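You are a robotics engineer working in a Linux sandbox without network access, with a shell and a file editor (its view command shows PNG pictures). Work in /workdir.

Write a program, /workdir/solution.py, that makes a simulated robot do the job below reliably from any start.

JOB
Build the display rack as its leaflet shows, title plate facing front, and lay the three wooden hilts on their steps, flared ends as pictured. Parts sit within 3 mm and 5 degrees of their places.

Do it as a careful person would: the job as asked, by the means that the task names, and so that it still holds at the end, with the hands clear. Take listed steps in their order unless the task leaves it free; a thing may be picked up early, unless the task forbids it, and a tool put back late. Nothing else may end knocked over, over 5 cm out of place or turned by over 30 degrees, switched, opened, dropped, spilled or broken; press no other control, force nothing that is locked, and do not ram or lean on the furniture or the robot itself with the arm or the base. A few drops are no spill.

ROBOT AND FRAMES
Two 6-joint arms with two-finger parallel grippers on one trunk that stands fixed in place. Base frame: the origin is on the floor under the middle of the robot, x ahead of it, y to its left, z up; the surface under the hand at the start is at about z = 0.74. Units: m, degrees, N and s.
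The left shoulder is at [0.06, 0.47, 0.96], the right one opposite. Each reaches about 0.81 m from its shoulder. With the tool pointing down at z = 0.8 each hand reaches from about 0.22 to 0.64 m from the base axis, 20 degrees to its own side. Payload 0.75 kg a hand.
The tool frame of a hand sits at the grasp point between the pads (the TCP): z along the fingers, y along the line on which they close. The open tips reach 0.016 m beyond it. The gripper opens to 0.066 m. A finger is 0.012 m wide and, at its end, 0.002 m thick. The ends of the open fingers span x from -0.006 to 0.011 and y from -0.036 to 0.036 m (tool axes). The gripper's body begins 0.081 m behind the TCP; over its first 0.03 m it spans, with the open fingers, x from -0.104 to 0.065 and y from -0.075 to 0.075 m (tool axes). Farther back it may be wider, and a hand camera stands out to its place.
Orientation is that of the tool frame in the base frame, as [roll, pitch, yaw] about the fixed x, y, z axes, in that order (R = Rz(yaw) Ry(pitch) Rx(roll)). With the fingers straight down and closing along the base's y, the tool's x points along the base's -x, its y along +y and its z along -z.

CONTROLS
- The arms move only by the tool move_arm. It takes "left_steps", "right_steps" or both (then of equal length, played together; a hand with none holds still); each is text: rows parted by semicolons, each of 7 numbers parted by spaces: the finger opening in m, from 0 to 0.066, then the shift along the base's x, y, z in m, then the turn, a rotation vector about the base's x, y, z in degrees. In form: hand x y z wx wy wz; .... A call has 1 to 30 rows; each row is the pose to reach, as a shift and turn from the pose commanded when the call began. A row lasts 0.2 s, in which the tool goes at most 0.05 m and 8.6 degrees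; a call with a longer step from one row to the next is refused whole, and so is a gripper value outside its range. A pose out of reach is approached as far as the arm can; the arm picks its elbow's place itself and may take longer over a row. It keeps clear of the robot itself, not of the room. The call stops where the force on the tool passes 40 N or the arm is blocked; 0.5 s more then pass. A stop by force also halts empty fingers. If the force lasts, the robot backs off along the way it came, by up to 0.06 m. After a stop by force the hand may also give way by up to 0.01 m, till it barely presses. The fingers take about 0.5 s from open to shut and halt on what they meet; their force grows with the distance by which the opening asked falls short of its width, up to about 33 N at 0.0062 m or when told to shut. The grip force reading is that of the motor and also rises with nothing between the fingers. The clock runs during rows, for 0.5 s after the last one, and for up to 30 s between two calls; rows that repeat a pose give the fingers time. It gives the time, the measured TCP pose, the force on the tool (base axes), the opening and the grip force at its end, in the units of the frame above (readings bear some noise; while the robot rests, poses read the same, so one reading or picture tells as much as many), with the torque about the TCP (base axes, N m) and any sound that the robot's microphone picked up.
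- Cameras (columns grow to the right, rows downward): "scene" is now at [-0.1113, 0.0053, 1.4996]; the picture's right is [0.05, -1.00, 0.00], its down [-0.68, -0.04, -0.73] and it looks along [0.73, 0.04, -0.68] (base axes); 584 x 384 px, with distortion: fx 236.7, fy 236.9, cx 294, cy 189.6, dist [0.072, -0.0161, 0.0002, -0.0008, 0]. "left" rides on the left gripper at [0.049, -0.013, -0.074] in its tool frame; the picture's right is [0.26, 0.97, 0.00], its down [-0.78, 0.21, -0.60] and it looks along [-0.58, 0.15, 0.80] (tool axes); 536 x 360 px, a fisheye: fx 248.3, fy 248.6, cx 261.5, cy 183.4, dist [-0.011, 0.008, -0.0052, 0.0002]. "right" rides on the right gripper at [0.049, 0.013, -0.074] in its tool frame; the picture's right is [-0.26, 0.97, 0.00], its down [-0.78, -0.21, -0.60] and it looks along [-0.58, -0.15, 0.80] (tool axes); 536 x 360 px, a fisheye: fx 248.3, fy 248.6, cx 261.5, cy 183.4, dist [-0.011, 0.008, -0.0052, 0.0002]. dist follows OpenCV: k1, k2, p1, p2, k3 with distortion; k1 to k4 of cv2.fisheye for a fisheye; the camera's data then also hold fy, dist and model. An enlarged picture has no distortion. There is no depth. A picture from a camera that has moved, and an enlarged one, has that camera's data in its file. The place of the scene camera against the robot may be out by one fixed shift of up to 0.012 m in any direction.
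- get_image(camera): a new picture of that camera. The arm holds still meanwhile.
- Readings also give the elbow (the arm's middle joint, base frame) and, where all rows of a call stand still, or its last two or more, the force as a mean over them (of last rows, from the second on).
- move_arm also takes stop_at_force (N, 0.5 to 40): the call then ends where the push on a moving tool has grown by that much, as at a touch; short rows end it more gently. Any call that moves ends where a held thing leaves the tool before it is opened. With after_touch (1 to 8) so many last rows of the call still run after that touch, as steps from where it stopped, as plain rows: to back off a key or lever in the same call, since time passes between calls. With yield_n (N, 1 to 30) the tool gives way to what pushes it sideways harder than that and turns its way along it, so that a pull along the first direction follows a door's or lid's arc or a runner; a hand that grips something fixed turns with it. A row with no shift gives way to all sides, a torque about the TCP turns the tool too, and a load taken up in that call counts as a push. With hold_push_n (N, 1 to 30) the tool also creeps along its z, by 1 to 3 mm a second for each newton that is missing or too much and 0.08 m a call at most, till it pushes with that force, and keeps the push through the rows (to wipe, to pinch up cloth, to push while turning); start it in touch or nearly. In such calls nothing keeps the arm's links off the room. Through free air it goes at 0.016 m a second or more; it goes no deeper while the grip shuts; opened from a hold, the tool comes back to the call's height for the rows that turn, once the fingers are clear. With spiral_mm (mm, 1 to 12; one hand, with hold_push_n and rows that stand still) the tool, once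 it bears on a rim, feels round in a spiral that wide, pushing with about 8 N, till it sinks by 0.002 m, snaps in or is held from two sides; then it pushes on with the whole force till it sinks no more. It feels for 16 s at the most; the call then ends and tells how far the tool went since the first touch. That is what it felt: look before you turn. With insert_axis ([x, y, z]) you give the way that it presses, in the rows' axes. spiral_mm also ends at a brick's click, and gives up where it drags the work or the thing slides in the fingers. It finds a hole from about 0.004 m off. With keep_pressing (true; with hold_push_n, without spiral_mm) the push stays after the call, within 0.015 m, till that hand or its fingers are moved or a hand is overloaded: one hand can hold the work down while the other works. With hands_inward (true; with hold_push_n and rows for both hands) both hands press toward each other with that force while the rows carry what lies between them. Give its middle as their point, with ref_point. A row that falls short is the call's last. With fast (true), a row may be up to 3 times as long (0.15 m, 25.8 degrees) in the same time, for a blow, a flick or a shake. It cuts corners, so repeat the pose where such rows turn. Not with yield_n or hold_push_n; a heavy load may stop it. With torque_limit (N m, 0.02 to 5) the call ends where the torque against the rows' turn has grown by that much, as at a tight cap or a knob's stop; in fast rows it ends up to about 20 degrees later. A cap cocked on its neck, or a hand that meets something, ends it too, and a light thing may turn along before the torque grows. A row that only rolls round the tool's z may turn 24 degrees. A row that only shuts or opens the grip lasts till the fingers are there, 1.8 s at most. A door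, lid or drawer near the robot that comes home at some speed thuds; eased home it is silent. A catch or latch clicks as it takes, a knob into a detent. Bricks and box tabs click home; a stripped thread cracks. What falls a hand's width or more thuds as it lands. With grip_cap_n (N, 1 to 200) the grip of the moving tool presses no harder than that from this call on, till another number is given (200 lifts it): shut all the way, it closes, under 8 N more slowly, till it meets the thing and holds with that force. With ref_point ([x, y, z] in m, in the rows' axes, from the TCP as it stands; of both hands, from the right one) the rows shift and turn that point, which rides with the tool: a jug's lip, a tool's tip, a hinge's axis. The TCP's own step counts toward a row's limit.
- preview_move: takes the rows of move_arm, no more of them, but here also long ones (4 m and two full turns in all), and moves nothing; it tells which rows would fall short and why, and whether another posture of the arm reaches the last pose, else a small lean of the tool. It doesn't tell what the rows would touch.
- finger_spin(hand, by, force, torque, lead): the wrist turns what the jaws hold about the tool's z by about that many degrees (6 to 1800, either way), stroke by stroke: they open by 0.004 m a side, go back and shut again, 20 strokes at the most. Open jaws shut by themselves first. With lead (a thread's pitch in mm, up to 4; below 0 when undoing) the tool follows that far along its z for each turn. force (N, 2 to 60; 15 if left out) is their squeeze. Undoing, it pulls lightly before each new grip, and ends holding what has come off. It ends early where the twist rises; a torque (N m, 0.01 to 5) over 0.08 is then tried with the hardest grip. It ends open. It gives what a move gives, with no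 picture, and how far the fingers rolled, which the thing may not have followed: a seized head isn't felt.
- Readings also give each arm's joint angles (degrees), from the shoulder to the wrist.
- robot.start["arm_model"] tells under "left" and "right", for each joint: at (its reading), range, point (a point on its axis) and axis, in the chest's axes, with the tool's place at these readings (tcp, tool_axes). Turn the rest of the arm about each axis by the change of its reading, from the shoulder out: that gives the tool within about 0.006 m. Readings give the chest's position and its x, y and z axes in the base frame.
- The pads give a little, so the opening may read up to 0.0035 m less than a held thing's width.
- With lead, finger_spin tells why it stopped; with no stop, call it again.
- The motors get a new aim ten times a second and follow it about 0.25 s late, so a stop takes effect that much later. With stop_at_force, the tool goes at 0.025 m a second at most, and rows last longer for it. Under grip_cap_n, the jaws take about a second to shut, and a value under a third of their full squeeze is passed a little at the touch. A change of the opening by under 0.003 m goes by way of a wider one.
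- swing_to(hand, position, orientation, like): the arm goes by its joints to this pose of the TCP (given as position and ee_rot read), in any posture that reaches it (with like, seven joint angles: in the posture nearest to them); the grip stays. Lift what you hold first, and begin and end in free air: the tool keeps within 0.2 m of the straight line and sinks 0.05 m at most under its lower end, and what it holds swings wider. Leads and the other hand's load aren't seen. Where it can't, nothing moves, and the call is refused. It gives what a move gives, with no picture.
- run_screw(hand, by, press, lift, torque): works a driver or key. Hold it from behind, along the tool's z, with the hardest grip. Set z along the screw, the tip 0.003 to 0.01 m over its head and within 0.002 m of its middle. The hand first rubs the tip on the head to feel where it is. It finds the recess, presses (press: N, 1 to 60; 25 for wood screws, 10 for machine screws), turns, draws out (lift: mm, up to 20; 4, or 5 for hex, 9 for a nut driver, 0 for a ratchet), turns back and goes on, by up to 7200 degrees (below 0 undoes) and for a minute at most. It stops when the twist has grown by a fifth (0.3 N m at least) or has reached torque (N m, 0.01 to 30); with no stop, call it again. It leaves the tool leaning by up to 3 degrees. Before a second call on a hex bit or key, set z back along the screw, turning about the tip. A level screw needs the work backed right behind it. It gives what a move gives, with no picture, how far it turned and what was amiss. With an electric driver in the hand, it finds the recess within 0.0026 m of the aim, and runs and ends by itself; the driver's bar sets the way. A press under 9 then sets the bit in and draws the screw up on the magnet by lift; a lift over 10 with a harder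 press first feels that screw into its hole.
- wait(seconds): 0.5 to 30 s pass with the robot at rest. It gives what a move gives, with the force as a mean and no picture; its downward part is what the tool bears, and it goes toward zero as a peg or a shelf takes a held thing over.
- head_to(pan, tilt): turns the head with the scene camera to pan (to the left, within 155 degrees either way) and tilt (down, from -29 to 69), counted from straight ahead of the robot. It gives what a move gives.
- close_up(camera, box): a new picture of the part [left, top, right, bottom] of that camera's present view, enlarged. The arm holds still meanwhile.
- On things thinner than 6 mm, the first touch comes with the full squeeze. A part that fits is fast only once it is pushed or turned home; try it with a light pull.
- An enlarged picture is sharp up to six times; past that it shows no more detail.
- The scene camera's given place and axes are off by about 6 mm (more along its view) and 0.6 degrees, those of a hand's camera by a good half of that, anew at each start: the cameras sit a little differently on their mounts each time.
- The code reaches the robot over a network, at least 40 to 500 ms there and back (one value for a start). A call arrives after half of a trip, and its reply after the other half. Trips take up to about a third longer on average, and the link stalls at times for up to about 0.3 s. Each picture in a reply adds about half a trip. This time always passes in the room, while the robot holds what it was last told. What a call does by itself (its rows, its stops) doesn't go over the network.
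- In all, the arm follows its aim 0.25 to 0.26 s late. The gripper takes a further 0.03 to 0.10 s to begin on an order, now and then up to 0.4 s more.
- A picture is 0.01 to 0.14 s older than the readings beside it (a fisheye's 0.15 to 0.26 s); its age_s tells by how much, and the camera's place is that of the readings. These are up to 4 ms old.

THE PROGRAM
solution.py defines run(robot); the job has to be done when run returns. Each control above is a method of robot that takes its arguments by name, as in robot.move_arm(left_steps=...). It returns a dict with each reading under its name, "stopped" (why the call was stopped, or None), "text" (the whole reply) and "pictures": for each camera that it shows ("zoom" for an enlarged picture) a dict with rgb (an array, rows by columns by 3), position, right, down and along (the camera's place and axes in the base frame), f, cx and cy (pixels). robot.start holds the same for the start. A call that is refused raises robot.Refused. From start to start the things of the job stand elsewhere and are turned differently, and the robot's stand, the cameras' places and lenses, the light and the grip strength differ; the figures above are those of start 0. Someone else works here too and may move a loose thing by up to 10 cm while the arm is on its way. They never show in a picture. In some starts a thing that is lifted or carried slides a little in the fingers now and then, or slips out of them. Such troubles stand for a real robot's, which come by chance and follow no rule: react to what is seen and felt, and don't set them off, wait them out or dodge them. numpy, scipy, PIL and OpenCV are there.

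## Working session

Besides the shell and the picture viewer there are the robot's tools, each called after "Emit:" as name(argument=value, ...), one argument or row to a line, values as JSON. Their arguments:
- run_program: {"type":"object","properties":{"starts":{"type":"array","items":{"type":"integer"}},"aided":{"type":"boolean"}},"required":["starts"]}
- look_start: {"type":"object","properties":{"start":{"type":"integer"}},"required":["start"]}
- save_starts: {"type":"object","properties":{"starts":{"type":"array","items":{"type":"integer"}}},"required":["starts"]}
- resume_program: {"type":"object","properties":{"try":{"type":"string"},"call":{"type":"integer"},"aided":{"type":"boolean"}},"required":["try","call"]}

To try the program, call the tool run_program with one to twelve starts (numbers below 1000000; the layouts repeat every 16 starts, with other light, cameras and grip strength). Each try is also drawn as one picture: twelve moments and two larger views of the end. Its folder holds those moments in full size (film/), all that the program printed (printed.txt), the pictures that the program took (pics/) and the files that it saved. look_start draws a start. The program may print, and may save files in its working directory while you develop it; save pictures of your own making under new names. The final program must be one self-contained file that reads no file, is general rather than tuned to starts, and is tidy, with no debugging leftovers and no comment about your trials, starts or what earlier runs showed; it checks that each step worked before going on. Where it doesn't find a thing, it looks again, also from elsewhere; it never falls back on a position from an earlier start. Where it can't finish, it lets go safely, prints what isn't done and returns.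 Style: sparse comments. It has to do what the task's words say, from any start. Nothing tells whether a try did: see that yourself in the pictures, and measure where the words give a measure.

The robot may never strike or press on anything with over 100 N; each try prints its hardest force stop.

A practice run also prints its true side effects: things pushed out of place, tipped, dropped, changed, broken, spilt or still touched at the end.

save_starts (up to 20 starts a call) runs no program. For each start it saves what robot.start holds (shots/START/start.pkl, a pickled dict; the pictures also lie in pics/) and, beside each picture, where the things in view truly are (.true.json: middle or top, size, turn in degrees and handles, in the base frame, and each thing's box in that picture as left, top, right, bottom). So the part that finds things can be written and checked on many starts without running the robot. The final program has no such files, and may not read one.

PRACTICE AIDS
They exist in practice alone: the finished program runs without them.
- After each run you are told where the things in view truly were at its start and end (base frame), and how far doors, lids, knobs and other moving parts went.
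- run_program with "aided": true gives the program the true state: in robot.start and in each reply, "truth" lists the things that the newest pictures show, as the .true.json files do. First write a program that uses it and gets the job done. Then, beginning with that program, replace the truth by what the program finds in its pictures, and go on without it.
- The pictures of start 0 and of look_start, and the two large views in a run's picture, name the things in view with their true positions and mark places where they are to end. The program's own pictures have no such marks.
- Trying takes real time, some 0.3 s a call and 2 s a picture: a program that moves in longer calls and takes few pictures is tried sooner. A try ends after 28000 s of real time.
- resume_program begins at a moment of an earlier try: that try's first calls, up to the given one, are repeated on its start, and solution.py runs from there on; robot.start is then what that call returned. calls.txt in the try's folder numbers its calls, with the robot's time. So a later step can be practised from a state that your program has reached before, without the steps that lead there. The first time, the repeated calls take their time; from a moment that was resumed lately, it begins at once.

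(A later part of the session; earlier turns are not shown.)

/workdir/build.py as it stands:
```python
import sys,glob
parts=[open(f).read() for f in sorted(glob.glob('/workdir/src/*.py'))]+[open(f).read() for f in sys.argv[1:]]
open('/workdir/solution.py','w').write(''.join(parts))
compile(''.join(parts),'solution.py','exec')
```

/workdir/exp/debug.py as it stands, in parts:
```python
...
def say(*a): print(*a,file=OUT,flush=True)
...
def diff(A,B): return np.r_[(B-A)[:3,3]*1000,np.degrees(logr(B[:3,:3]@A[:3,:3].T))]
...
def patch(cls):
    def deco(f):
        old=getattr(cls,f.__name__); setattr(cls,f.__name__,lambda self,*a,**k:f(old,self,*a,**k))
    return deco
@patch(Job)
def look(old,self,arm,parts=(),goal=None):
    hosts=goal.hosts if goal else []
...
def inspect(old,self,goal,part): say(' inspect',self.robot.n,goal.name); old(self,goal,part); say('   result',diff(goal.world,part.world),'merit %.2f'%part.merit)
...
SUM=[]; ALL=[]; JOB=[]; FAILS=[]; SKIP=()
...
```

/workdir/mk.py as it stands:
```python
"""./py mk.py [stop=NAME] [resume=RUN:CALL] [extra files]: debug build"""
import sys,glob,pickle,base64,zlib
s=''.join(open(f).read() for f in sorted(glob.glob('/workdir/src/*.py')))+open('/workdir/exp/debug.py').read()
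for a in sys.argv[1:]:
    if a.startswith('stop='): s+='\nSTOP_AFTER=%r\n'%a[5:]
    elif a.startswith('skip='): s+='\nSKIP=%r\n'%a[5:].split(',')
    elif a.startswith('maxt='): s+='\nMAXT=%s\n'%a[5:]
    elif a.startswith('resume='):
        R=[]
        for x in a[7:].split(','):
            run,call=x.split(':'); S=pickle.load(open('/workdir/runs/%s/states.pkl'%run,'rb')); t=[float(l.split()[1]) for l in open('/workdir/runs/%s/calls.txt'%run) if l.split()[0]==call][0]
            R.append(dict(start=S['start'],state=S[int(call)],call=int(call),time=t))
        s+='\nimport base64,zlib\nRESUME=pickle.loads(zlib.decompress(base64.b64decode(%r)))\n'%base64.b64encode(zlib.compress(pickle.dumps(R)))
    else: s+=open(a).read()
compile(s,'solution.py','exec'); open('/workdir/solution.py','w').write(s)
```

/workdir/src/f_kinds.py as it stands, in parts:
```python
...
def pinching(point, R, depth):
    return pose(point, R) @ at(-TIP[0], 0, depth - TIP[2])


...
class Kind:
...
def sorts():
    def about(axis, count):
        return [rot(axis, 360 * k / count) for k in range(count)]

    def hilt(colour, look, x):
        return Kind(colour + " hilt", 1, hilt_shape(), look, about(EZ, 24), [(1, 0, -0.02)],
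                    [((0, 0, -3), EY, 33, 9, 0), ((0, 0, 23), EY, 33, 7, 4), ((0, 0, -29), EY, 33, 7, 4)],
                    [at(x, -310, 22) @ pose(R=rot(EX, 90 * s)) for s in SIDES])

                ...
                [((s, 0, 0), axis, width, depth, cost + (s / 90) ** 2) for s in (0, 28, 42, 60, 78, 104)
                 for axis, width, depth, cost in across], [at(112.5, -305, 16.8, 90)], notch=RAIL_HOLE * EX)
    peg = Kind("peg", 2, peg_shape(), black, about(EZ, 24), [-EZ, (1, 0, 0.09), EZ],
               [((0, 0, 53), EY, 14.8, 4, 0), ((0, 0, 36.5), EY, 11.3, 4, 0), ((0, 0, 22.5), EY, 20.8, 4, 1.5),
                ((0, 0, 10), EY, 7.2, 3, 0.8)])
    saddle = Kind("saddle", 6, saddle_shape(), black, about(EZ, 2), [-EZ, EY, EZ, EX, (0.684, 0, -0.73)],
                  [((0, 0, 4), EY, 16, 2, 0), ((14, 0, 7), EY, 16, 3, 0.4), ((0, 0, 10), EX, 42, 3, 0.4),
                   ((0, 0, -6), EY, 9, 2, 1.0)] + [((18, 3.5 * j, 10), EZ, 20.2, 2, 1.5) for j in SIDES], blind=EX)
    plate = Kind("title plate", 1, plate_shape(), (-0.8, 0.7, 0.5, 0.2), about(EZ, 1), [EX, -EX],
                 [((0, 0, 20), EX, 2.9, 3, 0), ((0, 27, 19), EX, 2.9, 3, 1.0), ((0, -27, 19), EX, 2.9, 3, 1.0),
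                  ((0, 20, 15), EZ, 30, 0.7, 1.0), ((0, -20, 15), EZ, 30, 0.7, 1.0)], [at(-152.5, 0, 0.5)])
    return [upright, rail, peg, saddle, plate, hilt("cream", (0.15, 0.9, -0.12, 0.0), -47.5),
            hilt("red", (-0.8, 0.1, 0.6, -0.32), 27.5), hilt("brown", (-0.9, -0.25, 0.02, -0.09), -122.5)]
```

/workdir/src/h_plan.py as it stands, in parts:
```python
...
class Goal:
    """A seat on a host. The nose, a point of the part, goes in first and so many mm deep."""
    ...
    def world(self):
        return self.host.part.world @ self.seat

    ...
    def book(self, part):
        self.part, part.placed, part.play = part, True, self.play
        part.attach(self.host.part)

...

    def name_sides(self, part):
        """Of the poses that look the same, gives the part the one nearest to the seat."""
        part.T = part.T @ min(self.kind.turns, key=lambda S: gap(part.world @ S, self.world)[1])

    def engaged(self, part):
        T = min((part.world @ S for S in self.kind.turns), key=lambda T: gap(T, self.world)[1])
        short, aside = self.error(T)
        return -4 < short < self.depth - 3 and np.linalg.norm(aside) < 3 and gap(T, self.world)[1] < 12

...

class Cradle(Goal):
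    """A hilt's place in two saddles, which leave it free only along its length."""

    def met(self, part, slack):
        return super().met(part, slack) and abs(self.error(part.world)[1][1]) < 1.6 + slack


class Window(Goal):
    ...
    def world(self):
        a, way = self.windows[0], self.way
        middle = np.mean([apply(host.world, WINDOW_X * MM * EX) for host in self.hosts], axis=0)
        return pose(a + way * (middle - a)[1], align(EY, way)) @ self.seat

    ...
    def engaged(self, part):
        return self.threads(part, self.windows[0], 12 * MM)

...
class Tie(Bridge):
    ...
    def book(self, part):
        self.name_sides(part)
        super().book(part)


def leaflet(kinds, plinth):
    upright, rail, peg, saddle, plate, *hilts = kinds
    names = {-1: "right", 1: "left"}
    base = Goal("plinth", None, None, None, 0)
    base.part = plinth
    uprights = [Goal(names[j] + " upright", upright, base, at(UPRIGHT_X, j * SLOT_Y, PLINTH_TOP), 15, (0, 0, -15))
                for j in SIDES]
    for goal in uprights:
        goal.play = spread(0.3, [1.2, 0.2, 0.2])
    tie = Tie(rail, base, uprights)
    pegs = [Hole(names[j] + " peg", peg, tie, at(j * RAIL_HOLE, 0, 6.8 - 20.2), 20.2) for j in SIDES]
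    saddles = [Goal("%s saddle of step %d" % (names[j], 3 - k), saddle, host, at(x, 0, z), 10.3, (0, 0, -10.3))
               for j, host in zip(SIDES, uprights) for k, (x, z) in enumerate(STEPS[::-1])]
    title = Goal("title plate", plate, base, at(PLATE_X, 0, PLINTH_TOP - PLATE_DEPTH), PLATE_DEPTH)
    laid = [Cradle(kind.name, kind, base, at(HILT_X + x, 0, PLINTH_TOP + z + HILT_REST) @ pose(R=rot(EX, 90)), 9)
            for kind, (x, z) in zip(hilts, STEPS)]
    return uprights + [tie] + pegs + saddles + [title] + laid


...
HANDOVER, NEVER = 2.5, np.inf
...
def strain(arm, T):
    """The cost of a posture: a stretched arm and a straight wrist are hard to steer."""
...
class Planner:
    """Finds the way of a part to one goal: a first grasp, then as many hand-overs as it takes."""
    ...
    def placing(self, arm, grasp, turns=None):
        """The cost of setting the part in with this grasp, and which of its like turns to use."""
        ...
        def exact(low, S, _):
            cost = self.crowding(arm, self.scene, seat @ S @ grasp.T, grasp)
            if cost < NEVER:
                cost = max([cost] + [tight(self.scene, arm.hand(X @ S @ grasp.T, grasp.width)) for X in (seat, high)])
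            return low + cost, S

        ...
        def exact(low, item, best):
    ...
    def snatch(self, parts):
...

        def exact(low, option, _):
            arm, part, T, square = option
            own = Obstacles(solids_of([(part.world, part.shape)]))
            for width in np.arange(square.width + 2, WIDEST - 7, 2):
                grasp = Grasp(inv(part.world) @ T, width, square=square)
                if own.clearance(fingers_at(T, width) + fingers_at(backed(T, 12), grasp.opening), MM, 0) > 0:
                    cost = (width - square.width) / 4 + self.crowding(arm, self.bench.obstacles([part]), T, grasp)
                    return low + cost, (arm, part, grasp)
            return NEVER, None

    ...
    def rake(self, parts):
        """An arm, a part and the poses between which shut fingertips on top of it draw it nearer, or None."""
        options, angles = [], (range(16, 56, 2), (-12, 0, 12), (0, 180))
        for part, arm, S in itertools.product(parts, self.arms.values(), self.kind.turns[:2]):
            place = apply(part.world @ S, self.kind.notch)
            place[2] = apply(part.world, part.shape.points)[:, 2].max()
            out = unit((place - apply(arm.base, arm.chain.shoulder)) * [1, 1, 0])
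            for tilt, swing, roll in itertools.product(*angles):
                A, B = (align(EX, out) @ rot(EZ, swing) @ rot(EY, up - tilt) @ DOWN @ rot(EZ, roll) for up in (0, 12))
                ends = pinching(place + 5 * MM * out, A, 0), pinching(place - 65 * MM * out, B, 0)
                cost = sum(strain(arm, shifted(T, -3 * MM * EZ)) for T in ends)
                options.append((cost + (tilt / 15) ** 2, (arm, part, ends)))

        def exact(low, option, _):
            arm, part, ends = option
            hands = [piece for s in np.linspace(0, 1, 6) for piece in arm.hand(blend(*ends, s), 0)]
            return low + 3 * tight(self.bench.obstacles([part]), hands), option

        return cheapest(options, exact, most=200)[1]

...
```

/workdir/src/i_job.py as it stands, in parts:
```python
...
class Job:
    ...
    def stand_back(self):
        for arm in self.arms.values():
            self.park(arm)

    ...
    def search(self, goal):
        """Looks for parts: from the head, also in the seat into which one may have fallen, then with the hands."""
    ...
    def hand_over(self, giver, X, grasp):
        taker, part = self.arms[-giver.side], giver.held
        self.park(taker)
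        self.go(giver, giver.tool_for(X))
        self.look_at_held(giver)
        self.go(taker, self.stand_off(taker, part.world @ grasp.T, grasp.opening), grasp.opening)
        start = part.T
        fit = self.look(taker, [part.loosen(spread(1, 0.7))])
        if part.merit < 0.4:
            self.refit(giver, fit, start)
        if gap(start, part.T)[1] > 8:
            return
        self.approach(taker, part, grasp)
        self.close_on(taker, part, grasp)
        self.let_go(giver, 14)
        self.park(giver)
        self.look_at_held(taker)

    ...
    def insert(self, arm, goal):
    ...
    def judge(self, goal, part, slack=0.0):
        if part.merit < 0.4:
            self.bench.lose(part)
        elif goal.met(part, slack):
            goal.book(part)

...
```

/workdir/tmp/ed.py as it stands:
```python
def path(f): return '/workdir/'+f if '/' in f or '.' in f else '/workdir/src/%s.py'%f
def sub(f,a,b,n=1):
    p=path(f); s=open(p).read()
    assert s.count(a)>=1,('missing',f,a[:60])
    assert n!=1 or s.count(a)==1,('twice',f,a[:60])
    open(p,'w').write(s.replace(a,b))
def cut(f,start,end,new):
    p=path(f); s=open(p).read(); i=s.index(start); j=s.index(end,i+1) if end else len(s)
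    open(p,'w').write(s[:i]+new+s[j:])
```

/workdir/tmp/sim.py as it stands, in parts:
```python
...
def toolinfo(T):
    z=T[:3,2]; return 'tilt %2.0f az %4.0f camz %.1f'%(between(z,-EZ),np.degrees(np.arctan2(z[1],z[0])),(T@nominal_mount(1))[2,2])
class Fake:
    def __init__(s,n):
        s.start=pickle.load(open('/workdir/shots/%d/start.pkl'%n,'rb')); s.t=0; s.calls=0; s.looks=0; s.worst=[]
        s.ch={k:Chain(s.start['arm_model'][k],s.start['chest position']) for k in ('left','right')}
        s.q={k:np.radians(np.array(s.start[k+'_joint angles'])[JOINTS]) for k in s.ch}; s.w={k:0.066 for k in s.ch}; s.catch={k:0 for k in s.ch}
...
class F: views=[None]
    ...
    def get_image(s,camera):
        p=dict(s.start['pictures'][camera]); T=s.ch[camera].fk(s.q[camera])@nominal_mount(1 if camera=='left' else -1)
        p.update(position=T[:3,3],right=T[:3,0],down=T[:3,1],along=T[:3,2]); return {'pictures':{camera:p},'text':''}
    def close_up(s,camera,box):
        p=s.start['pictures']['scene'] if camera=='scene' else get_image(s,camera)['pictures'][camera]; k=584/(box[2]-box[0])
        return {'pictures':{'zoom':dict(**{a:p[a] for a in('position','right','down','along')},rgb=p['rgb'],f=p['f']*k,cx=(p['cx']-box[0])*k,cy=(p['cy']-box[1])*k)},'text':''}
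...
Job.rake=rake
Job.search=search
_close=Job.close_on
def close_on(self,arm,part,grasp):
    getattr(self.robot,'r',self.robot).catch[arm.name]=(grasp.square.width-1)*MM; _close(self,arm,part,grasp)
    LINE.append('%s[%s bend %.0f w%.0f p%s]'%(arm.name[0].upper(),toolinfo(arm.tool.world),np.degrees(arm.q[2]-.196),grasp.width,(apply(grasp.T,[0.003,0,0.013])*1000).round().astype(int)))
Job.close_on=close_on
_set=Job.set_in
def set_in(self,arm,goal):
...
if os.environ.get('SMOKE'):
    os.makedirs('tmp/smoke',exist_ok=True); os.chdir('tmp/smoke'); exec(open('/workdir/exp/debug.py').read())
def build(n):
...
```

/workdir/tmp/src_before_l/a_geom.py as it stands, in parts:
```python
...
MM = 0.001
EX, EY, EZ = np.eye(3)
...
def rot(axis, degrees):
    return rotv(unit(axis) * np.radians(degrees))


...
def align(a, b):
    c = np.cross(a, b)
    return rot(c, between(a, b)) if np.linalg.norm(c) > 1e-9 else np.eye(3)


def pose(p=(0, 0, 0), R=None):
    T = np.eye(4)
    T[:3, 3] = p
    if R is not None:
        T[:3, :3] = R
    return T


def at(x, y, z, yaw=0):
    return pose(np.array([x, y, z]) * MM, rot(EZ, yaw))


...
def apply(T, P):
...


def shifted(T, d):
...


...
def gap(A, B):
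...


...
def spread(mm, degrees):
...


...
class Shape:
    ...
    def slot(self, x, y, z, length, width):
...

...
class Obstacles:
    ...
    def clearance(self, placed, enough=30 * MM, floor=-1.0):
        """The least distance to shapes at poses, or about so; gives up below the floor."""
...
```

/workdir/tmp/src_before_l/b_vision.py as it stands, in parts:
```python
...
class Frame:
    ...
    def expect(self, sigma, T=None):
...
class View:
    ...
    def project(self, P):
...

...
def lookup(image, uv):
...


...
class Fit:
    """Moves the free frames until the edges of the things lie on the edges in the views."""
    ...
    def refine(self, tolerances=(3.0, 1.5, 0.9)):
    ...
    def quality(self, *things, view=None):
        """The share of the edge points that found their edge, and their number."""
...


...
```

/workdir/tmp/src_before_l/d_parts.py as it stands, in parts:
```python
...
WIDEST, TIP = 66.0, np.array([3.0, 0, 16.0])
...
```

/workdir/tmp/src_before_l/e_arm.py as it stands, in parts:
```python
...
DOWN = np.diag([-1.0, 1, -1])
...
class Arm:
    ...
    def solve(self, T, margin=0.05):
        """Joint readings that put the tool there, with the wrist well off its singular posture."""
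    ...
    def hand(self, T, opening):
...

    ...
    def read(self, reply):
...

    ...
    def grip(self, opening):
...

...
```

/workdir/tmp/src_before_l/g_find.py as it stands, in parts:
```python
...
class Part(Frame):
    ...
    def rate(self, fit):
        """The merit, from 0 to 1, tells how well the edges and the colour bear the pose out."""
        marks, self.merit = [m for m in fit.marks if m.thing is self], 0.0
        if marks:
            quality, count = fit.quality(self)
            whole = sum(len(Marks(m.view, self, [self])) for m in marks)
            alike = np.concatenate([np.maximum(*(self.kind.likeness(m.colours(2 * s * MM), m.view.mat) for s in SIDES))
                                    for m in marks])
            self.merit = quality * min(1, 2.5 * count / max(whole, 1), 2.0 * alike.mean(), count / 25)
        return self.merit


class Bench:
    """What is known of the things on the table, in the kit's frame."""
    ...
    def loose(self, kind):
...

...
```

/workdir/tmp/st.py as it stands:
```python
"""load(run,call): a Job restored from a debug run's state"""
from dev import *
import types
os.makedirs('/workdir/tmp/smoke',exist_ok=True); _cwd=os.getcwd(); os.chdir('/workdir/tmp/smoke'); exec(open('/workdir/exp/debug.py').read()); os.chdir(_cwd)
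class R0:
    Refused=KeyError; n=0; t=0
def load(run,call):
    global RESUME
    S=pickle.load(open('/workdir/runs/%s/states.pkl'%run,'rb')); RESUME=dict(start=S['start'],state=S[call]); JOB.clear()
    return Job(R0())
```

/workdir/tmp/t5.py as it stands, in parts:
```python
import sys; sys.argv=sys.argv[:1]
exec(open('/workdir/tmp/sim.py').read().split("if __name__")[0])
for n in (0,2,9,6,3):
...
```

```bash
cd /workdir && cat > tmp/t2.py <<'E'
import sys,glob,re; sys.path.insert(0,'tmp')
from st import *
crops=[]
for f in sorted(glob.glob('runs/02[2-9]*/trace.txt')):
    run=f.split('/')[1]; L=open(f).read().split('\n'); i=[k for k,l in enumerate(L) if l.startswith(' inspect') and 'cream hilt' in l]
    if not i: continue
    n=int(L[i[-1]+1].split()[1]); im=cv2.imread('runs/%s/o_%04d.jpg'%(run,n))
    if im is None: continue
    S=pickle.load(open('runs/%s/states.pkl'%run,'rb'))
    try: j=load(run,max(k for k in S if k!='start'))
    except Exception as e: print(run,e); continue
    b=j.bench; box=[k['box'] for c,name,k,_ in pickle.load(open('runs/%s/log.pkl'%run,'rb')) if name=='close_up' and k['camera']=='scene' and c<=n][-1]
    w=b.whole; p=cv2.undistortPoints(np.float32(box).reshape(2,1,2),np.array([[w.f[0],0,w.c[0]],[0,w.f[1],w.c[1]],[0,0,1]]),w.k).reshape(2,2)
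    F=584/(p[1,0]-p[0,0]); rgb=(255*(im[:384,536:1120,::-1]/255.)**1.3).astype(np.uint8)
    v=View(dict(rgb=rgb,f=F,cx=-p[0,0]*F,cy=-p[0,1]*F),b.head); b.head.expect(spread(0.1,0.2))
    q=Fit([v],b.things,b.blockers,[b.head]).search().refine().quality()[0]
    part=[p for p in b.parts if p.name=='title plate'][0]
    def tex(z):
        P=np.array([np.linspace((-1.5,-26,h),(-1.5,26,h),45) for h in (z-1.5,z,z+1.5)])*MM
        a=np.log(lookup(v.image,v.project(apply(part.world,P))).mean(-1)+5)
        return np.median(np.abs(np.diff(a.mean(0))))
    u,l=tex(19.5),tex(10.5); print(run,'q%.2f upper %.3f lower %.3f ratio %.1f'%(q,u,l,u/l))
    y,z=np.meshgrid(np.linspace(45,-45,270),np.linspace(34,4,90)); crops.append(lookup(v.image,v.project(apply(part.world,np.dstack([0*y-1.5,y,z])*MM))))
while len(crops)%4: crops.append(0*crops[0])
cv2.imwrite('tmp/a.png',np.clip(np.vstack([np.hstack(crops[k:k+4]) for k in range(0,len(crops),4)])[...,::-1]*1.5,0,255).astype(np.uint8))
E
rm -f tmp/a.png; ./py tmp/t2.py
```

```text
028_start49 q0.57 upper 0.247 lower 0.022 ratio 11.1
028_start50 q0.52 upper 0.142 lower 0.197 ratio 0.7
028_start54 q0.53 upper 0.227 lower 0.030 ratio 7.6
029_start51 q0.51 upper 0.181 lower 0.066 ratio 2.7
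029_start52 q0.52 upper 0.102 lower 0.125 ratio 0.8
029_start56 q0.54 upper 0.249 lower 0.039 ratio 6.4
029_start58 q0.56 upper 0.200 lower 0.163 ratio 1.2
029_start59 q0.52 upper 0.158 lower 0.009 ratio 17.9
029_start62 q0.60 upper 0.159 lower 0.087 ratio 1.8
029_start71 q0.55 upper 0.160 lower 0.063 ratio 2.5
```

View /workdir/tmp/a.png

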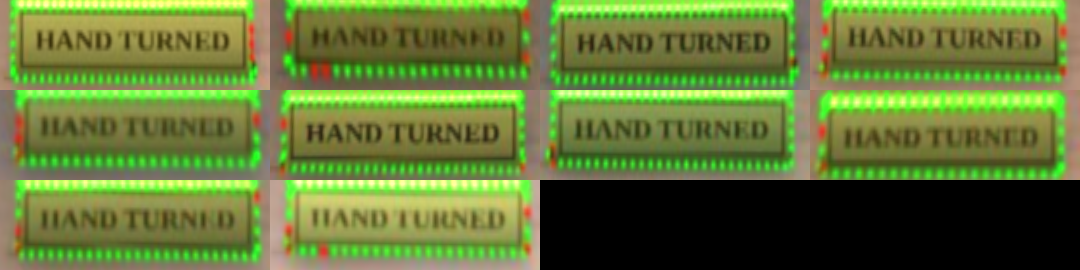

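```bash
cd /workdir && cat > tmp/e.py <<'E'
from ed import *
sub('h_plan','''    def name_sides(self, part):
        """Of the poses that look the same, gives the part the one nearest to the seat."""
        part.T = part.T @ min(self.kind.turns, key=lambda S: gap(part.world @ S, self.world)[1])
''','''    def name_sides(self, part, turns=None):
        """Of the poses that look the same, gives the part the one nearest to the seat."""
        part.T = part.T @ min(turns or self.kind.turns, key=lambda S: gap(part.world @ S, self.world)[1])
''')
sub('h_plan','''class Cradle(Goal):''','''class Title(Goal):
    """The plate's slot. Only the lettering tells which way round the plate is."""

    flips = [at(0, 0, 15) @ pose(R=rot(axis, 180)) @ at(0, 0, -15) for axis in (EX, EY, EZ)]
    guessed = None

    def stage(self, parts):
        if parts[0] is not self.guessed:
            self.guessed = parts[0]
            self.name_sides(parts[0], self.flips + self.kind.turns)
        return self

    def read(self, part, view):
        """Turns the plate's pose round unless the lettering is in the upper half of the side in view."""
        def lettered(z):
            P = np.array([np.linspace((-1.5, -26, z + d), (-1.5, 26, z + d), 45) for d in (-1.5, 0, 1.5)]) * MM
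            line = np.log(lookup(view.image, view.project(apply(part.world, P))).mean((0, 2)) + 5)
            return np.median(np.abs(np.diff(line))) > 0.04

        if not lettered(19.5):
            part.T = part.T @ self.flips[0 if lettered(11) else 2]

    def met(self, part, slack):
        return super().met(part, slack) and part.world[0, 0] > 0


class Cradle(Goal):''')
sub('h_plan','title = Goal("title plate"','title = Title("title plate"')
cut('h_plan','        options, angles = [], (range(16, 56, 2)','        def exact(low, option, _):\n            arm, part, ends','''        options, angles = [], (range(6, 56, 2), range(-40, 41, 20), (0, 180))
        for part, arm, S in itertools.product(parts, self.arms.values(), self.kind.turns[:2]):
            place = apply(part.world @ S, self.kind.notch)
            place[2] = apply(part.world, part.shape.points)[:, 2].max()
            facing = align(EX, (place - apply(arm.base, arm.chain.shoulder)) * [1, 1, 0])
            for tilt, veer, roll in itertools.product(*angles):
                R = facing @ rot(EZ, veer)
                ends = [pinching(place + mm * MM * R[:, 0], R @ rot(EY, -lean) @ DOWN @ rot(EZ, roll), 0)
                        for mm, lean in ((5, tilt), (-65, 0.72 * tilt))]
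                cost = sum(strain(arm, shifted(T, -3 * MM * EZ)) for T in ends)
                options.append((cost + (tilt / 15) ** 2 + (veer / 20) ** 2, (arm, part, ends)))

''')
sub('i_job','''        if part.merit < 0.4:
            self.inspect(goal, part)
        self.judge(goal, part)
''','''        if part.merit < 0.4:
            self.inspect(goal, part)
        if isinstance(goal, Title) and goal.met(part, 0):
            self.stand_back()
            goal.read(part, self.bench.close_up(goal.focus, []))
        self.judge(goal, part)
''')
sub('f_kinds','about(EZ, 1), [EX, -EX],','about(EZ, 1), [-EZ, EX],')
sub('f_kinds','''[((0, 0, -3), EY, 33, 9, 0), ((0, 0, 23), EY, 33, 7, 4), ((0, 0, -29), EY, 33, 7, 4)],''','''[((0, 0, -3), EY, 33, 9, 0), ((0, 0, 23), EY, 33, 7, 4), ((0, 0, 48), EY, 30, 7, 6)],''')
sub('g_find','''            self.merit = quality * min(1, 2.5 * count / max(whole, 1), 2.0 * alike.mean(), count / 25)
''','''            colour = max(2.0 * alike.mean(), 0.7 * (self.parent is not None))
            self.merit = quality * min(1, 2.5 * count / max(whole, 1), colour, count / 25)
''')
sub('tmp/sim.py','Job.search=search\n','Job.search=search\nif not os.environ.get("SMOKE"): Title.read=lambda *a:None; Bench.close_up=lambda *a:None\nelse:\n    _read=Title.read\n    def read(s,p,v): T=p.T; _read(s,p,v); p.T=T\n    Title.read=read\n')
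sub('exp/debug.py','''@patch(Job)
def hand_over(''','''@patch(Title)
def read(old,self,part,view):
    tex=lambda z:np.median(np.abs(np.diff(np.log(lookup(view.image,view.project(apply(part.world,np.array([np.linspace((-1.5,-26,z+d),(-1.5,26,z+d),45) for d in(-1.5,0,1.5)])*MM))).mean((0,2))+5))))
    say(' read %.3f %.3f'%(tex(19.5),tex(11))); SUM.append('read %.2f'%tex(19.5)); cv2.imwrite('o_%04d.jpg'%JOB[0].robot.n,view.rgb[...,::-1]); old(self,part,view)
@patch(Job)
def hand_over(''')
E
./py tmp/e.py && grep -n "^def align" -A8 src/a_geom.py && ./py build.py && (time timeout 500 ./py tmp/sim.py 9) 2>&1 | cut -c1-500 | grep -E "rail|hilt|plate|FAIL|Err|real|!!"
```

```text
48:def align(a, b):
49-    c = np.cross(a, b)
50-    return rot(c, between(a, b)) if np.linalg.norm(c) > 1e-9 else np.eye(3)
51-
52-
53-def pose(p=(0, 0, 0), R=None):
54-    T = np.eye(4)
55-    T[:3, 3] = p
56-    if R is not None:
rail             33.5s 226 RAKE tilt 44 az   12 camz -0.2 [ 169. -279.   14.] bend [31, 50] room 10.4 PUT [ 158. -362.    7.] R[tilt 21 az   -4 camz -0.9 bend 28 w25 p[-79  -1   2]] L[tilt 83 az  -99 camz -0.6 bend 91 w24 p[-28   0   0]] R[tilt 75 az  100 camz -0.3 bend 97 w25 p[79 -1  2]] -> tilt 31 az   65 camz -0.5 bend 0.47 wrist 1.05 room 30.0 R[tilt 31 az   65 camz -0.5 bend 33 w25 p[-105    1    2]] -> tilt 33 az   66 camz -0.4 bend 0.52 wrist 1.02 room 30.0
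title plate       1.6s  50 R[tilt 30 az   90 camz -1.0 bend 60 w3 p[ 0 27 19]] -> tilt 30 az   90 camz -1.0 bend 0.59 wrist 1.00 room 6.0
cream hilt        1.9s  32 R[tilt 15 az   90 camz -0.9 bend 68 w33 p[ 6  0 -5]] -> tilt 33 az   28 camz -0.7 bend 0.79 wrist 0.68 room 19.9
red hilt          2.0s  28 R[tilt 33 az   66 camz -0.9 bend 59 w33 p[ 5  1 -6]] -> tilt 41 az   49 camz -0.8 bend 0.63 wrist 0.65 room 5.0
brown hilt        2.5s  28 R[tilt 15 az   90 camz -0.9 bend 91 w33 p[ 4  0 22]] -> tilt 47 az   21 camz -0.5 bend 0.48 wrist 0.67 room 2.4
real	1m30.647s
```

```bash
cd /workdir && cat > tmp/t3.py <<'E'
import sys; sys.path.insert(0,'tmp')
from sim import *
j=build(9)
for g in j.goals[:-1]:
    p=j.bench.loose(g.kind)[0]; p.T=g.world; g.book(p)
g=j.goals[-1]; P=Planner(j.bench,j.arms,g); out=[]
for arm in j.arms.values():
  for gr in g.kind.grasps:
    for S in g.kind.turns:
        c,_=P.placing(arm,gr,[S])
        if c<NEVER:
            T=g.world@S@gr.T; q=arm.solve(T,0)
            out.append((round(c-gr.cost,1),arm.name,(apply(gr.T,TIP*MM)*1000).round().tolist(),toolinfo(T),'bend %.2f q1 %.0f'%(q[2]-.2,np.degrees(q[1])),[round(1000*P.scene.clearance([h]),1) for h in arm.hand(T,gr.opening-4)]))
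for o in sorted(out)[:12]: print(str(o).replace('np.float64',''))
E
./py tmp/t3.py
```

```text
((2.5), 'right', [-7.0, 0.0, 21.0], 'tilt 47 az   21 camz -0.5', 'bend 0.48 q1 58', [(4.2), (26.5), 30.0])
((3.6), 'right', [7.0, 0.0, 21.0], 'tilt 47 az   21 camz -0.5', 'bend 0.44 q1 59', [(28.4), (4.3), 30.0])
((4.1), 'right', [6.0, 0.0, 20.0], 'tilt 52 az   39 camz -0.4', 'bend 0.67 q1 54', [(26.1), (2.0), (18.1)])
((4.3), 'right', [7.0, 0.0, 46.0], 'tilt 47 az   21 camz -0.5', 'bend 0.62 q1 54', [(13.0), (1.9), 30.0])
((5.5), 'right', [-5.0, 0.0, 18.0], 'tilt 52 az   63 camz -0.8', 'bend 0.32 q1 64', [(3.6), (18.8), (12.5)])
((7.2), 'right', [-6.0, 0.0, 19.0], 'tilt 52 az   39 camz -0.6', 'bend 0.68 q1 54', [(0.3), (24.6), (18.8)])
((7.5), 'right', [5.0, 0.0, 18.0], 'tilt 52 az   63 camz -0.2', 'bend 0.32 q1 64', [(21.6), (5.8), (16.6)])
((11.2), 'right', [6.0, 0.0, 45.0], 'tilt 41 az   49 camz -0.4', 'bend 0.37 q1 60', [(11.3), (0.2), 30.0])
((13.9), 'right', [8.0, 0.0, -7.0], 'tilt 52 az   39 camz -0.4', 'bend 0.48 q1 60', [30.0, (-0.1), (19.9)])
```

```bash
cd /workdir && cat > tmp/e.py <<'E'
from ed import *
sub('f_kinds',', ((0, 0, 48), EY, 30, 7, 6)],','],')
E
./py tmp/e.py && cat > exp/drop2.py <<'E'

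DROPS={'title plate':(-12,0)}; DROP=[]
@patch(Job)
def pick(old,self,arm,part,grasp,goal):
    DROP[:]=[goal.name] if goal.name in DROPS and not goal.engaged(part) else []
    try: old(self,arm,part,grasp,goal)
    finally: DROP.clear()
@patch(Job)
def move_by(old,self,arm,*shifts,**k):
    if DROP and arm.held and abs(shifts[0][2]-0.05)<1e-6:
        x,y=DROPS.pop(DROP[0]); s=self.robot.start['right_position'][1]*1e4%5/2-1
        old(self,arm,np.array([x*s*0.7,y*s,22])*MM); say(' FORCED DROP',self.robot.n); SUM.append('DROP'); arm.grip(arm.width+8); arm.grip(0)
    return old(self,arm,*shifts,**k)
@patch(Job)
def achieve(old,self,goal):
    try: old(self,goal)
    except Done: pass
@patch(Job)
def review(old,self,goal):
    if goal.part: old(self,goal)
E
./py build.py && (SMOKE=1 timeout 550 ./py tmp/sim.py 9 2>&1 | cut -c1-150 | tail -22) && ./py mk.py maxt=3 exp/drop2.py
```

```text
== layout 9
right upright    12.0s  78 L[tilt 45 az    0 camz -0.2 bend 51 w19 p[43  0 69]] R[tilt 18 az   50 camz -0.9 bend 73 w19 p[-49   0  14]] -> tilt 45 az 
left upright      4.5s  43 L[tilt 60 az    0 camz 0.1 bend 67 w19 p[-14   0  24]] -> tilt 60 az   -0 camz 0.1 bend 0.66 wrist 0.78 room 14.3
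Traceback (most recent call last):
  File "/workdir/tmp/sim.py", line 116, in <module>
    try: j.achieve(g)
         ~~~~~~~~~^^^
  File "<string>", line 31, in <lambda>
  File "<string>", line 147, in achieve
  File "i_job.py", line 570, in achieve
  File "<string>", line 31, in <lambda>
  File "<string>", line 140, in advance
  File "i_job.py", line 499, in advance
  File "i_job.py", line 521, in fetch
  File "<string>", line 31, in <lambda>
  File "<string>", line 94, in rake
  File "/workdir/tmp/sim.py", line 72, in rake
    PUT.append(part); search(s,part.kind)
                      ~~~~~~^^^^^^^^^^^^^
TypeError: 'NoneType' object is not callable
```

```bash
cd /workdir && sed -i 's/PUT.append(part); search(s,part.kind)/PUT.append(part); s.search(part.kind)/' tmp/sim.py && ./py build.py && (SMOKE=1 timeout 550 ./py tmp/sim.py 9 2>&1 | cut -c1-110 | tail -18) && ./py mk.py maxt=3 exp/drop2.py
```

```text
right upright    13.9s  78 L[tilt 45 az    0 camz -0.2 bend 51 w19 p[43  0 69]] R[tilt 18 az   50 camz -0.9 be
left upright      4.5s  43 L[tilt 60 az    0 camz 0.1 bend 67 w19 p[-14   0  24]] -> tilt 60 az   -0 camz 0.1 
rail             47.5s 227 RAKE tilt 44 az   12 camz -0.2 [ 169. -279.   14.] bend [31, 50] room 10.4 PUT [ 15
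<string>:14: UserWarning: Gimbal lock detected. Setting third angle to zero since it is not possible to unique
right peg         9.5s  81 L[tilt 45 az   41 camz -1.0 bend 92 w15 p[ 0 -1 52]] R[tilt 70 az  105 camz 0.2 ben
left peg          7.8s  51 L[tilt 75 az   -8 camz 0.4 bend 102 w11 p[ 0  1 36]] -> tilt 75 az  -60 camz 0.4 be
right saddle 3    7.2s  42 R[tilt 45 az   20 camz -1.0 bend 68 w16 p[14  0  7]] -> tilt 45 az   -0 camz -1.0 b
right saddle 2    7.5s  73 L[tilt  0 az   58 camz -0.8 bend 64 w20 p[-18   5  10]] R[tilt 51 az  114 camz -0.7
right saddle 1    6.0s  51 R[tilt 30 az   92 camz -1.0 bend 25 w16 p[-14   0   7]] -> tilt 30 az   -0 camz -1.
left saddle 3    12.6s 129 L[tilt  3 az  -81 camz -0.8 bend 64 w16 p[-14   0   7]] R[tilt 82 az   82 camz -0.4
left saddle 2     9.5s  50 L[tilt 45 az  -29 camz -1.0 bend 30 w22 p[-14   0   7]] -> tilt 45 az    0 camz -1.
left saddle 1    11.8s 123 L[tilt 45 az   36 camz -0.2 bend 64 w22 p[-17   4  10]] R[tilt 70 az  102 camz -0.8
title plate       5.5s  50 R[tilt 30 az   90 camz -1.0 bend 60 w3 p[ 0 27 19]] -> tilt 30 az   90 camz -1.0 be
cream hilt        6.1s  31 R[tilt 15 az   90 camz -0.9 bend 68 w33 p[ 6  0 -5]] -> tilt 33 az   28 camz -0.7 b
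red hilt          6.7s  28 R[tilt 33 az   66 camz -0.9 bend 59 w33 p[ 5  1 -6]] -> tilt 41 az   49 camz -0.8 b
brown hilt        6.6s  28 R[tilt 15 az   90 camz -0.9 bend 91 w33 p[ 4  0 22]] -> tilt 47 az   21 camz -0.5 b
review []
sim 1110.3000000000006 calls <function Wrap.__getattr__.<locals>.f at 0x7f4b708c3f60> looks <function Wrap.__g
```

Emit:
save_starts(
  starts=[25,41,57],
)

```text
shots/25: start.pkl, pics/000_scene.true.json, pics/000_right.true.json, pics/000_left.true.json
shots/41: start.pkl, pics/000_scene.true.json, pics/000_right.true.json, pics/000_left.true.json
shots/57: start.pkl, pics/000_scene.true.json, pics/000_right.true.json, pics/000_left.true.json
```

```bash
cd /workdir && ./py - <<'E'
import pickle
F={n:float(pickle.load(open('shots/%d/start.pkl'%n,'rb'))['pictures']['scene']['f']) for n in (9,25,41,57)}
print(F,[pickle.load(open('shots/%d/start.pkl'%n,'rb'))['right_position'] for n in F])
open('exp/split.py','w').write('''
FOCAL=%r
@patch(Job)
def work(old,self):
    global SKIP
    n=min(FOCAL,key=lambda n:abs(FOCAL[n]-self.robot.start['pictures']['scene']['f'])); names=[g.name for g in self.goals]
    SKIP=names[5:] if n in(9,25) else names[2:5]
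    old(self)
'''%F)
E
./py mk.py maxt=3 exp/drop2.py exp/split.py
```

```text
{9: 232.5, 25: 214.7, 41: 266.8, 57: 213.7} [[0.344, -0.0708, 0.9635], [0.3485, -0.0466, 1.0096], [0.2798, -0.0704, 1.0806], [0.3432, -0.0759, 1.0155]]
```

Emit:
run_program(
  starts=[9,25,41,57],
  aided=true,
)

```text
start 9: the program ran to its end; ended at 1234 s after 593 calls; force stops 0; side effects: rack rail on the floor; picture: runs/032_start9/film.png
truly, at the start (base frame, m): stepped upright middle [0.663, 0.175, 0.805], turned -90.0 degrees; stepped upright middle [0.663, 0.245, 0.805], turned -90.0 degrees; oak tie rail middle [0.79, -0.409, 0.759], turned -77.0 degrees; locking peg middle [0.468, 0.267, 0.782], turned 71.0 degrees; locking peg middle [0.492, 0.16, 0.782], turned -173.0 degrees; hilt saddle middle [0.656, 0.421, 0.748], turned 91.0 degrees; hilt saddle middle [0.585, 0.409, 0.748], turned -114.0 degrees; hilt saddle middle [0.465, 0.08, 0.767], turned 2.0 degrees; hilt saddle middle [0.45, 0.028, 0.767], turned 110.0 degrees; hilt saddle middle [0.454, 0.143, 0.768], turned 9.0 degrees; hilt saddle middle [0.779, 0.294, 0.767], turned -138.0 degrees; brass title plate middle [0.453, -0.04, 0.767], turned -90.0 degrees; cream wooden hilt middle [0.558, -0.35, 0.774], turned -90.0 degrees; red wooden hilt middle [0.633, -0.35, 0.774], turned -90.0 degrees; brown wooden hilt middle [0.483, -0.35, 0.774], turned -90.0 degrees; walnut plinth middle [0.605, -0.04, 0.761], turned -90.0 degrees
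truly, at the end (base frame, m): stepped upright middle [0.619, 0.03, 0.808], turned -90.0 degrees; stepped upright middle [0.618, -0.11, 0.808], turned -90.0 degrees; oak tie rail middle [0.25, -0.124, 0.007], turned 49.0 degrees; locking peg middle [0.468, 0.267, 0.782], turned 71.0 degrees; locking peg middle [0.505, 0.155, 0.765], turned 158.0 degrees; hilt saddle middle [0.656, 0.421, 0.748], turned 91.0 degrees; hilt saddle middle [0.585, 0.409, 0.748], turned -114.0 degrees; hilt saddle middle [0.465, 0.08, 0.767], turned 2.0 degrees; hilt saddle middle [0.45, 0.028, 0.767], turned 110.0 degrees; hilt saddle middle [0.454, 0.143, 0.768], turned 9.0 degrees; hilt saddle middle [0.779, 0.294, 0.767], turned -138.0 degrees; brass title plate middle [0.453, -0.04, 0.767], turned -90.0 degrees; cream wooden hilt middle [0.558, -0.35, 0.774], turned -90.0 degrees; red wooden hilt middle [0.633, -0.35, 0.774], turned -90.0 degrees; brown wooden hilt middle [0.483, -0.35, 0.774], turned -90.0 degrees
rail: the right arm can't get there in a straight line
The rack is built.
R upR: H s 1/1 | L upR: s s 2/3 | rail: SNATCH RAKE SEARCH SNATCH RAKE SEARCH SNATCH RAKE SEARCH SNATCH RAKE SEARCH SNATCH RAKE SEARCH SNATCH RAKE SEARCH SNATCH RAKE SEARCH SNATCH RAKE SEARCH H H H H H H H H s s s T H H H H H H H T FAILED PUT
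calls 593 sim 1234 real 1792 cpu 337

start 25: the program ran to its end; ended at 1098 s after 497 calls; force stops 0; side effects: rack rail on the floor; picture: runs/032_start25/film.png
truly, at the start (base frame, m): stepped upright middle [0.663, 0.175, 0.805], turned -90.0 degrees; stepped upright middle [0.663, 0.245, 0.805], turned -90.0 degrees; oak tie rail middle [0.79, -0.409, 0.759], turned -77.0 degrees; locking peg middle [0.468, 0.267, 0.782], turned 71.0 degrees; locking peg middle [0.492, 0.16, 0.782], turned -173.0 degrees; hilt saddle middle [0.656, 0.421, 0.748], turned 91.0 degrees; hilt saddle middle [0.585, 0.409, 0.748], turned -114.0 degrees; hilt saddle middle [0.465, 0.08, 0.767], turned 2.0 degrees; hilt saddle middle [0.45, 0.028, 0.767], turned 110.0 degrees; hilt saddle middle [0.454, 0.143, 0.768], turned 9.0 degrees; hilt saddle middle [0.779, 0.294, 0.767], turned -138.0 degrees; brass title plate middle [0.453, -0.04, 0.767], turned -90.0 degrees; cream wooden hilt middle [0.558, -0.35, 0.774], turned -90.0 degrees; red wooden hilt middle [0.633, -0.35, 0.774], turned -90.0 degrees; brown wooden hilt middle [0.483, -0.35, 0.774], turned -90.0 degrees; walnut plinth middle [0.605, -0.04, 0.761], turned -90.0 degrees
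truly, at the end (base frame, m): stepped upright middle [0.619, 0.029, 0.808], turned -90.0 degrees; stepped upright middle [0.619, -0.11, 0.808], turned -90.0 degrees; oak tie rail middle [0.481, -0.224, 0.007], turned 69.0 degrees; locking peg middle [0.468, 0.267, 0.782], turned 71.0 degrees; locking peg middle [0.519, 0.151, 0.762], turned -134.0 degrees; hilt saddle middle [0.656, 0.421, 0.748], turned 91.0 degrees; hilt saddle middle [0.585, 0.409, 0.748], turned -114.0 degrees; hilt saddle middle [0.465, 0.08, 0.767], turned 2.0 degrees; hilt saddle middle [0.45, 0.028, 0.767], turned 110.0 degrees; hilt saddle middle [0.454, 0.143, 0.768], turned 9.0 degrees; hilt saddle middle [0.779, 0.294, 0.767], turned -138.0 degrees; brass title plate middle [0.453, -0.04, 0.767], turned -90.0 degrees; cream wooden hilt middle [0.558, -0.35, 0.774], turned -90.0 degrees; red wooden hilt middle [0.633, -0.35, 0.774], turned -90.0 degrees; brown wooden hilt middle [0.483, -0.35, 0.774], turned -90.0 degrees
rail: the rail wasn't caught
The rack is built.
R upR: H s 1/1 | L upR: s 1/1 | rail: SNATCH RAKE SEARCH SNATCH RAKE SEARCH SNATCH RAKE SEARCH SNATCH RAKE SEARCH SNATCH RAKE SEARCH SNATCH RAKE SEARCH SNATCH RAKE SEARCH SNATCH RAKE SEARCH SNATCH RAKE SEARCH SNATCH RAKE SEARCH SNATCH T SNATCH moved SNATCH RAKE SEARCH H H H H H H H H H H H T FAILED PUT
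calls 497 sim 1098 real 1555 cpu 313

start 41: the program ran to its end; ended at 2682 s after 1843 calls; force stops 0; side effects: none; picture: runs/032_start41/film.png
truly, at the start (base frame, m): stepped upright middle [0.663, 0.175, 0.805], turned -90.0 degrees; stepped upright middle [0.663, 0.245, 0.805], turned -90.0 degrees; oak tie rail middle [0.79, -0.409, 0.759], turned -77.0 degrees; locking peg middle [0.468, 0.267, 0.782], turned 71.0 degrees; locking peg middle [0.492, 0.16, 0.782], turned -173.0 degrees; hilt saddle middle [0.656, 0.421, 0.748], turned 91.0 degrees; hilt saddle middle [0.585, 0.409, 0.748], turned -114.0 degrees; hilt saddle middle [0.465, 0.08, 0.767], turned 2.0 degrees; hilt saddle middle [0.45, 0.028, 0.767], turned 110.0 degrees; hilt saddle middle [0.454, 0.143, 0.768], turned 9.0 degrees; hilt saddle middle [0.779, 0.294, 0.767], turned -138.0 degrees; brass title plate middle [0.453, -0.04, 0.767], turned -90.0 degrees; cream wooden hilt middle [0.558, -0.35, 0.774], turned -90.0 degrees; red wooden hilt middle [0.633, -0.35, 0.774], turned -90.0 degrees; brown wooden hilt middle [0.483, -0.35, 0.774], turned -90.0 degrees
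truly, at the end (base frame, m): stepped upright middle [0.619, 0.03, 0.808], turned -90.0 degrees; stepped upright middle [0.618, -0.11, 0.808], turned -90.0 degrees; oak tie rail middle [0.79, -0.409, 0.759], turned -77.0 degrees; locking peg middle [0.468, 0.267, 0.782], turned 71.0 degrees; locking peg middle [0.519, 0.16, 0.77], turned 108.0 degrees; hilt saddle middle [0.569, 0.03, 0.805], turned 89.0 degrees; hilt saddle middle [0.617, -0.11, 0.835], turned -91.0 degrees; hilt saddle middle [0.567, -0.109, 0.805], turned -91.0 degrees; hilt saddle middle [0.667, -0.11, 0.865], turned 90.0 degrees; hilt saddle middle [0.619, 0.03, 0.835], turned -91.0 degrees; hilt saddle middle [0.779, 0.294, 0.767], turned -138.0 degrees; brass title plate middle [0.522, -0.04, 0.778], turned 90.0 degrees; cream wooden hilt middle [0.568, -0.04, 0.826], turned -91.0 degrees; red wooden hilt middle [0.618, -0.039, 0.856], turned -91.0 degrees; brown wooden hilt middle [0.73, -0.02, 0.769], turned -93.0 degrees
title plate: the title plate slipped out
The rack is built.
R upR: H s 1/1 | L upR: s 1/1 | R3: s 2/4 | R2: H s 1/1 | R1: 1/1 | L3: PUT SEARCH PUT SEARCH PUT SEARCH PUT SEARCH PUT SEARCH PUT SEARCH PUT SEARCH PUT SEARCH PUT SEARCH PUT SEARCH PUT SEARCH PUT SEARCH T FAILED PUT | L2: SNATCH PUT SEARCH s s s s 2/2 | L1: SNATCH PUT SEARCH H H s 1/1 | title plate: DROP T SEARCH SNATCH RAKE SEARCH SNATCH RAKE SEARCH H H 1/1 read 0.00 H H s s 2/2 read 0.00 SNATCH RAKE SEARCH moved SEARCH 0/0 read 0.01 SNATCH RAKE SEARCH 0/0 read 0.01 SNATCH RAKE SEARCH 0/0 read 0.01 SNATCH RAKE SEARCH 0/0 read 0.01 SNATCH RAKE T FAILED | cream hilt: SEARCH 0/0 0/0 | red hilt: 0/0 | brown hilt: 0/0 0/0 0/0 0/0 0/0 0/0 0/0 0/0 0/0 0/0 0/0 0/0 T FAILED PUT
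calls 1843 sim 2679 real 4379 cpu 759

start 57: the program ran to its end; ended at 2022 s after 1372 calls; force stops 0; side effects: none; picture: runs/032_start57/film.png
truly, at the start (base frame, m): stepped upright middle [0.663, 0.175, 0.805], turned -90.0 degrees; stepped upright middle [0.663, 0.245, 0.805], turned -90.0 degrees; oak tie rail middle [0.79, -0.409, 0.759], turned -77.0 degrees; locking peg middle [0.468, 0.267, 0.782], turned 71.0 degrees; locking peg middle [0.492, 0.16, 0.782], turned -173.0 degrees; hilt saddle middle [0.656, 0.421, 0.748], turned 91.0 degrees; hilt saddle middle [0.585, 0.409, 0.748], turned -114.0 degrees; hilt saddle middle [0.465, 0.08, 0.767], turned 2.0 degrees; hilt saddle middle [0.45, 0.028, 0.767], turned 110.0 degrees; hilt saddle middle [0.454, 0.143, 0.768], turned 9.0 degrees; hilt saddle middle [0.779, 0.294, 0.767], turned -138.0 degrees; brass title plate middle [0.453, -0.04, 0.767], turned -90.0 degrees; cream wooden hilt middle [0.558, -0.35, 0.774], turned -90.0 degrees; red wooden hilt middle [0.633, -0.35, 0.774], turned -90.0 degrees; brown wooden hilt middle [0.483, -0.35, 0.774], turned -90.0 degrees; walnut plinth middle [0.605, -0.04, 0.761], turned -90.0 degrees
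truly, at the end (base frame, m): stepped upright middle [0.618, 0.03, 0.808], turned -90.0 degrees; stepped upright middle [0.618, -0.11, 0.808], turned -90.0 degrees; oak tie rail middle [0.79, -0.409, 0.759], turned -77.0 degrees; locking peg middle [0.468, 0.267, 0.782], turned 71.0 degrees; locking peg middle [0.515, 0.159, 0.768], turned -159.0 degrees; hilt saddle middle [0.568, 0.03, 0.805], turned -90.0 degrees; hilt saddle middle [0.618, -0.11, 0.835], turned -90.0 degrees; hilt saddle middle [0.568, -0.11, 0.805], turned -90.0 degrees; hilt saddle middle [0.669, -0.11, 0.866], turned 90.0 degrees; hilt saddle middle [0.618, 0.03, 0.835], turned -90.0 degrees; hilt saddle middle [0.779, 0.294, 0.767], turned -138.0 degrees; brass title plate middle [0.522, -0.041, 0.778], turned -90.0 degrees; cream wooden hilt middle [0.568, -0.04, 0.826], turned -90.0 degrees; red wooden hilt middle [0.618, -0.041, 0.856], turned -90.0 degrees; brown wooden hilt middle [0.667, -0.04, 0.882], turned -89.0 degrees
left saddle of step 1: the saddle wasn't caught
title plate: the title plate slipped out
brown hilt: the right arm can't get there in a straight line
The rack is built.
R upR: H s 1/1 | L upR: s 1/1 | R3: s 1/1 | R2: H s 1/1 | R1: 1/1 | L3: PUT SEARCH PUT SEARCH PUT SEARCH PUT SEARCH PUT SEARCH PUT SEARCH PUT SEARCH PUT SEARCH PUT SEARCH PUT SEARCH PUT SEARCH PUT SEARCH T FAILED PUT | L2: SNATCH PUT SEARCH s 1/1 | L1: H H T s 1/3 | title plate: DROP T SEARCH moved SEARCH H H s s s s 3/3 read 0.20 | cream hilt: 0/0 | red hilt: 0/0 | brown hilt: 0/0 0/0 0/0 T 0/0 0/0 0/0 0/0 0/0 0/0 0/0 0/0 0/0 T FAILED
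calls 1372 sim 2019 real 3361 cpu 598
```

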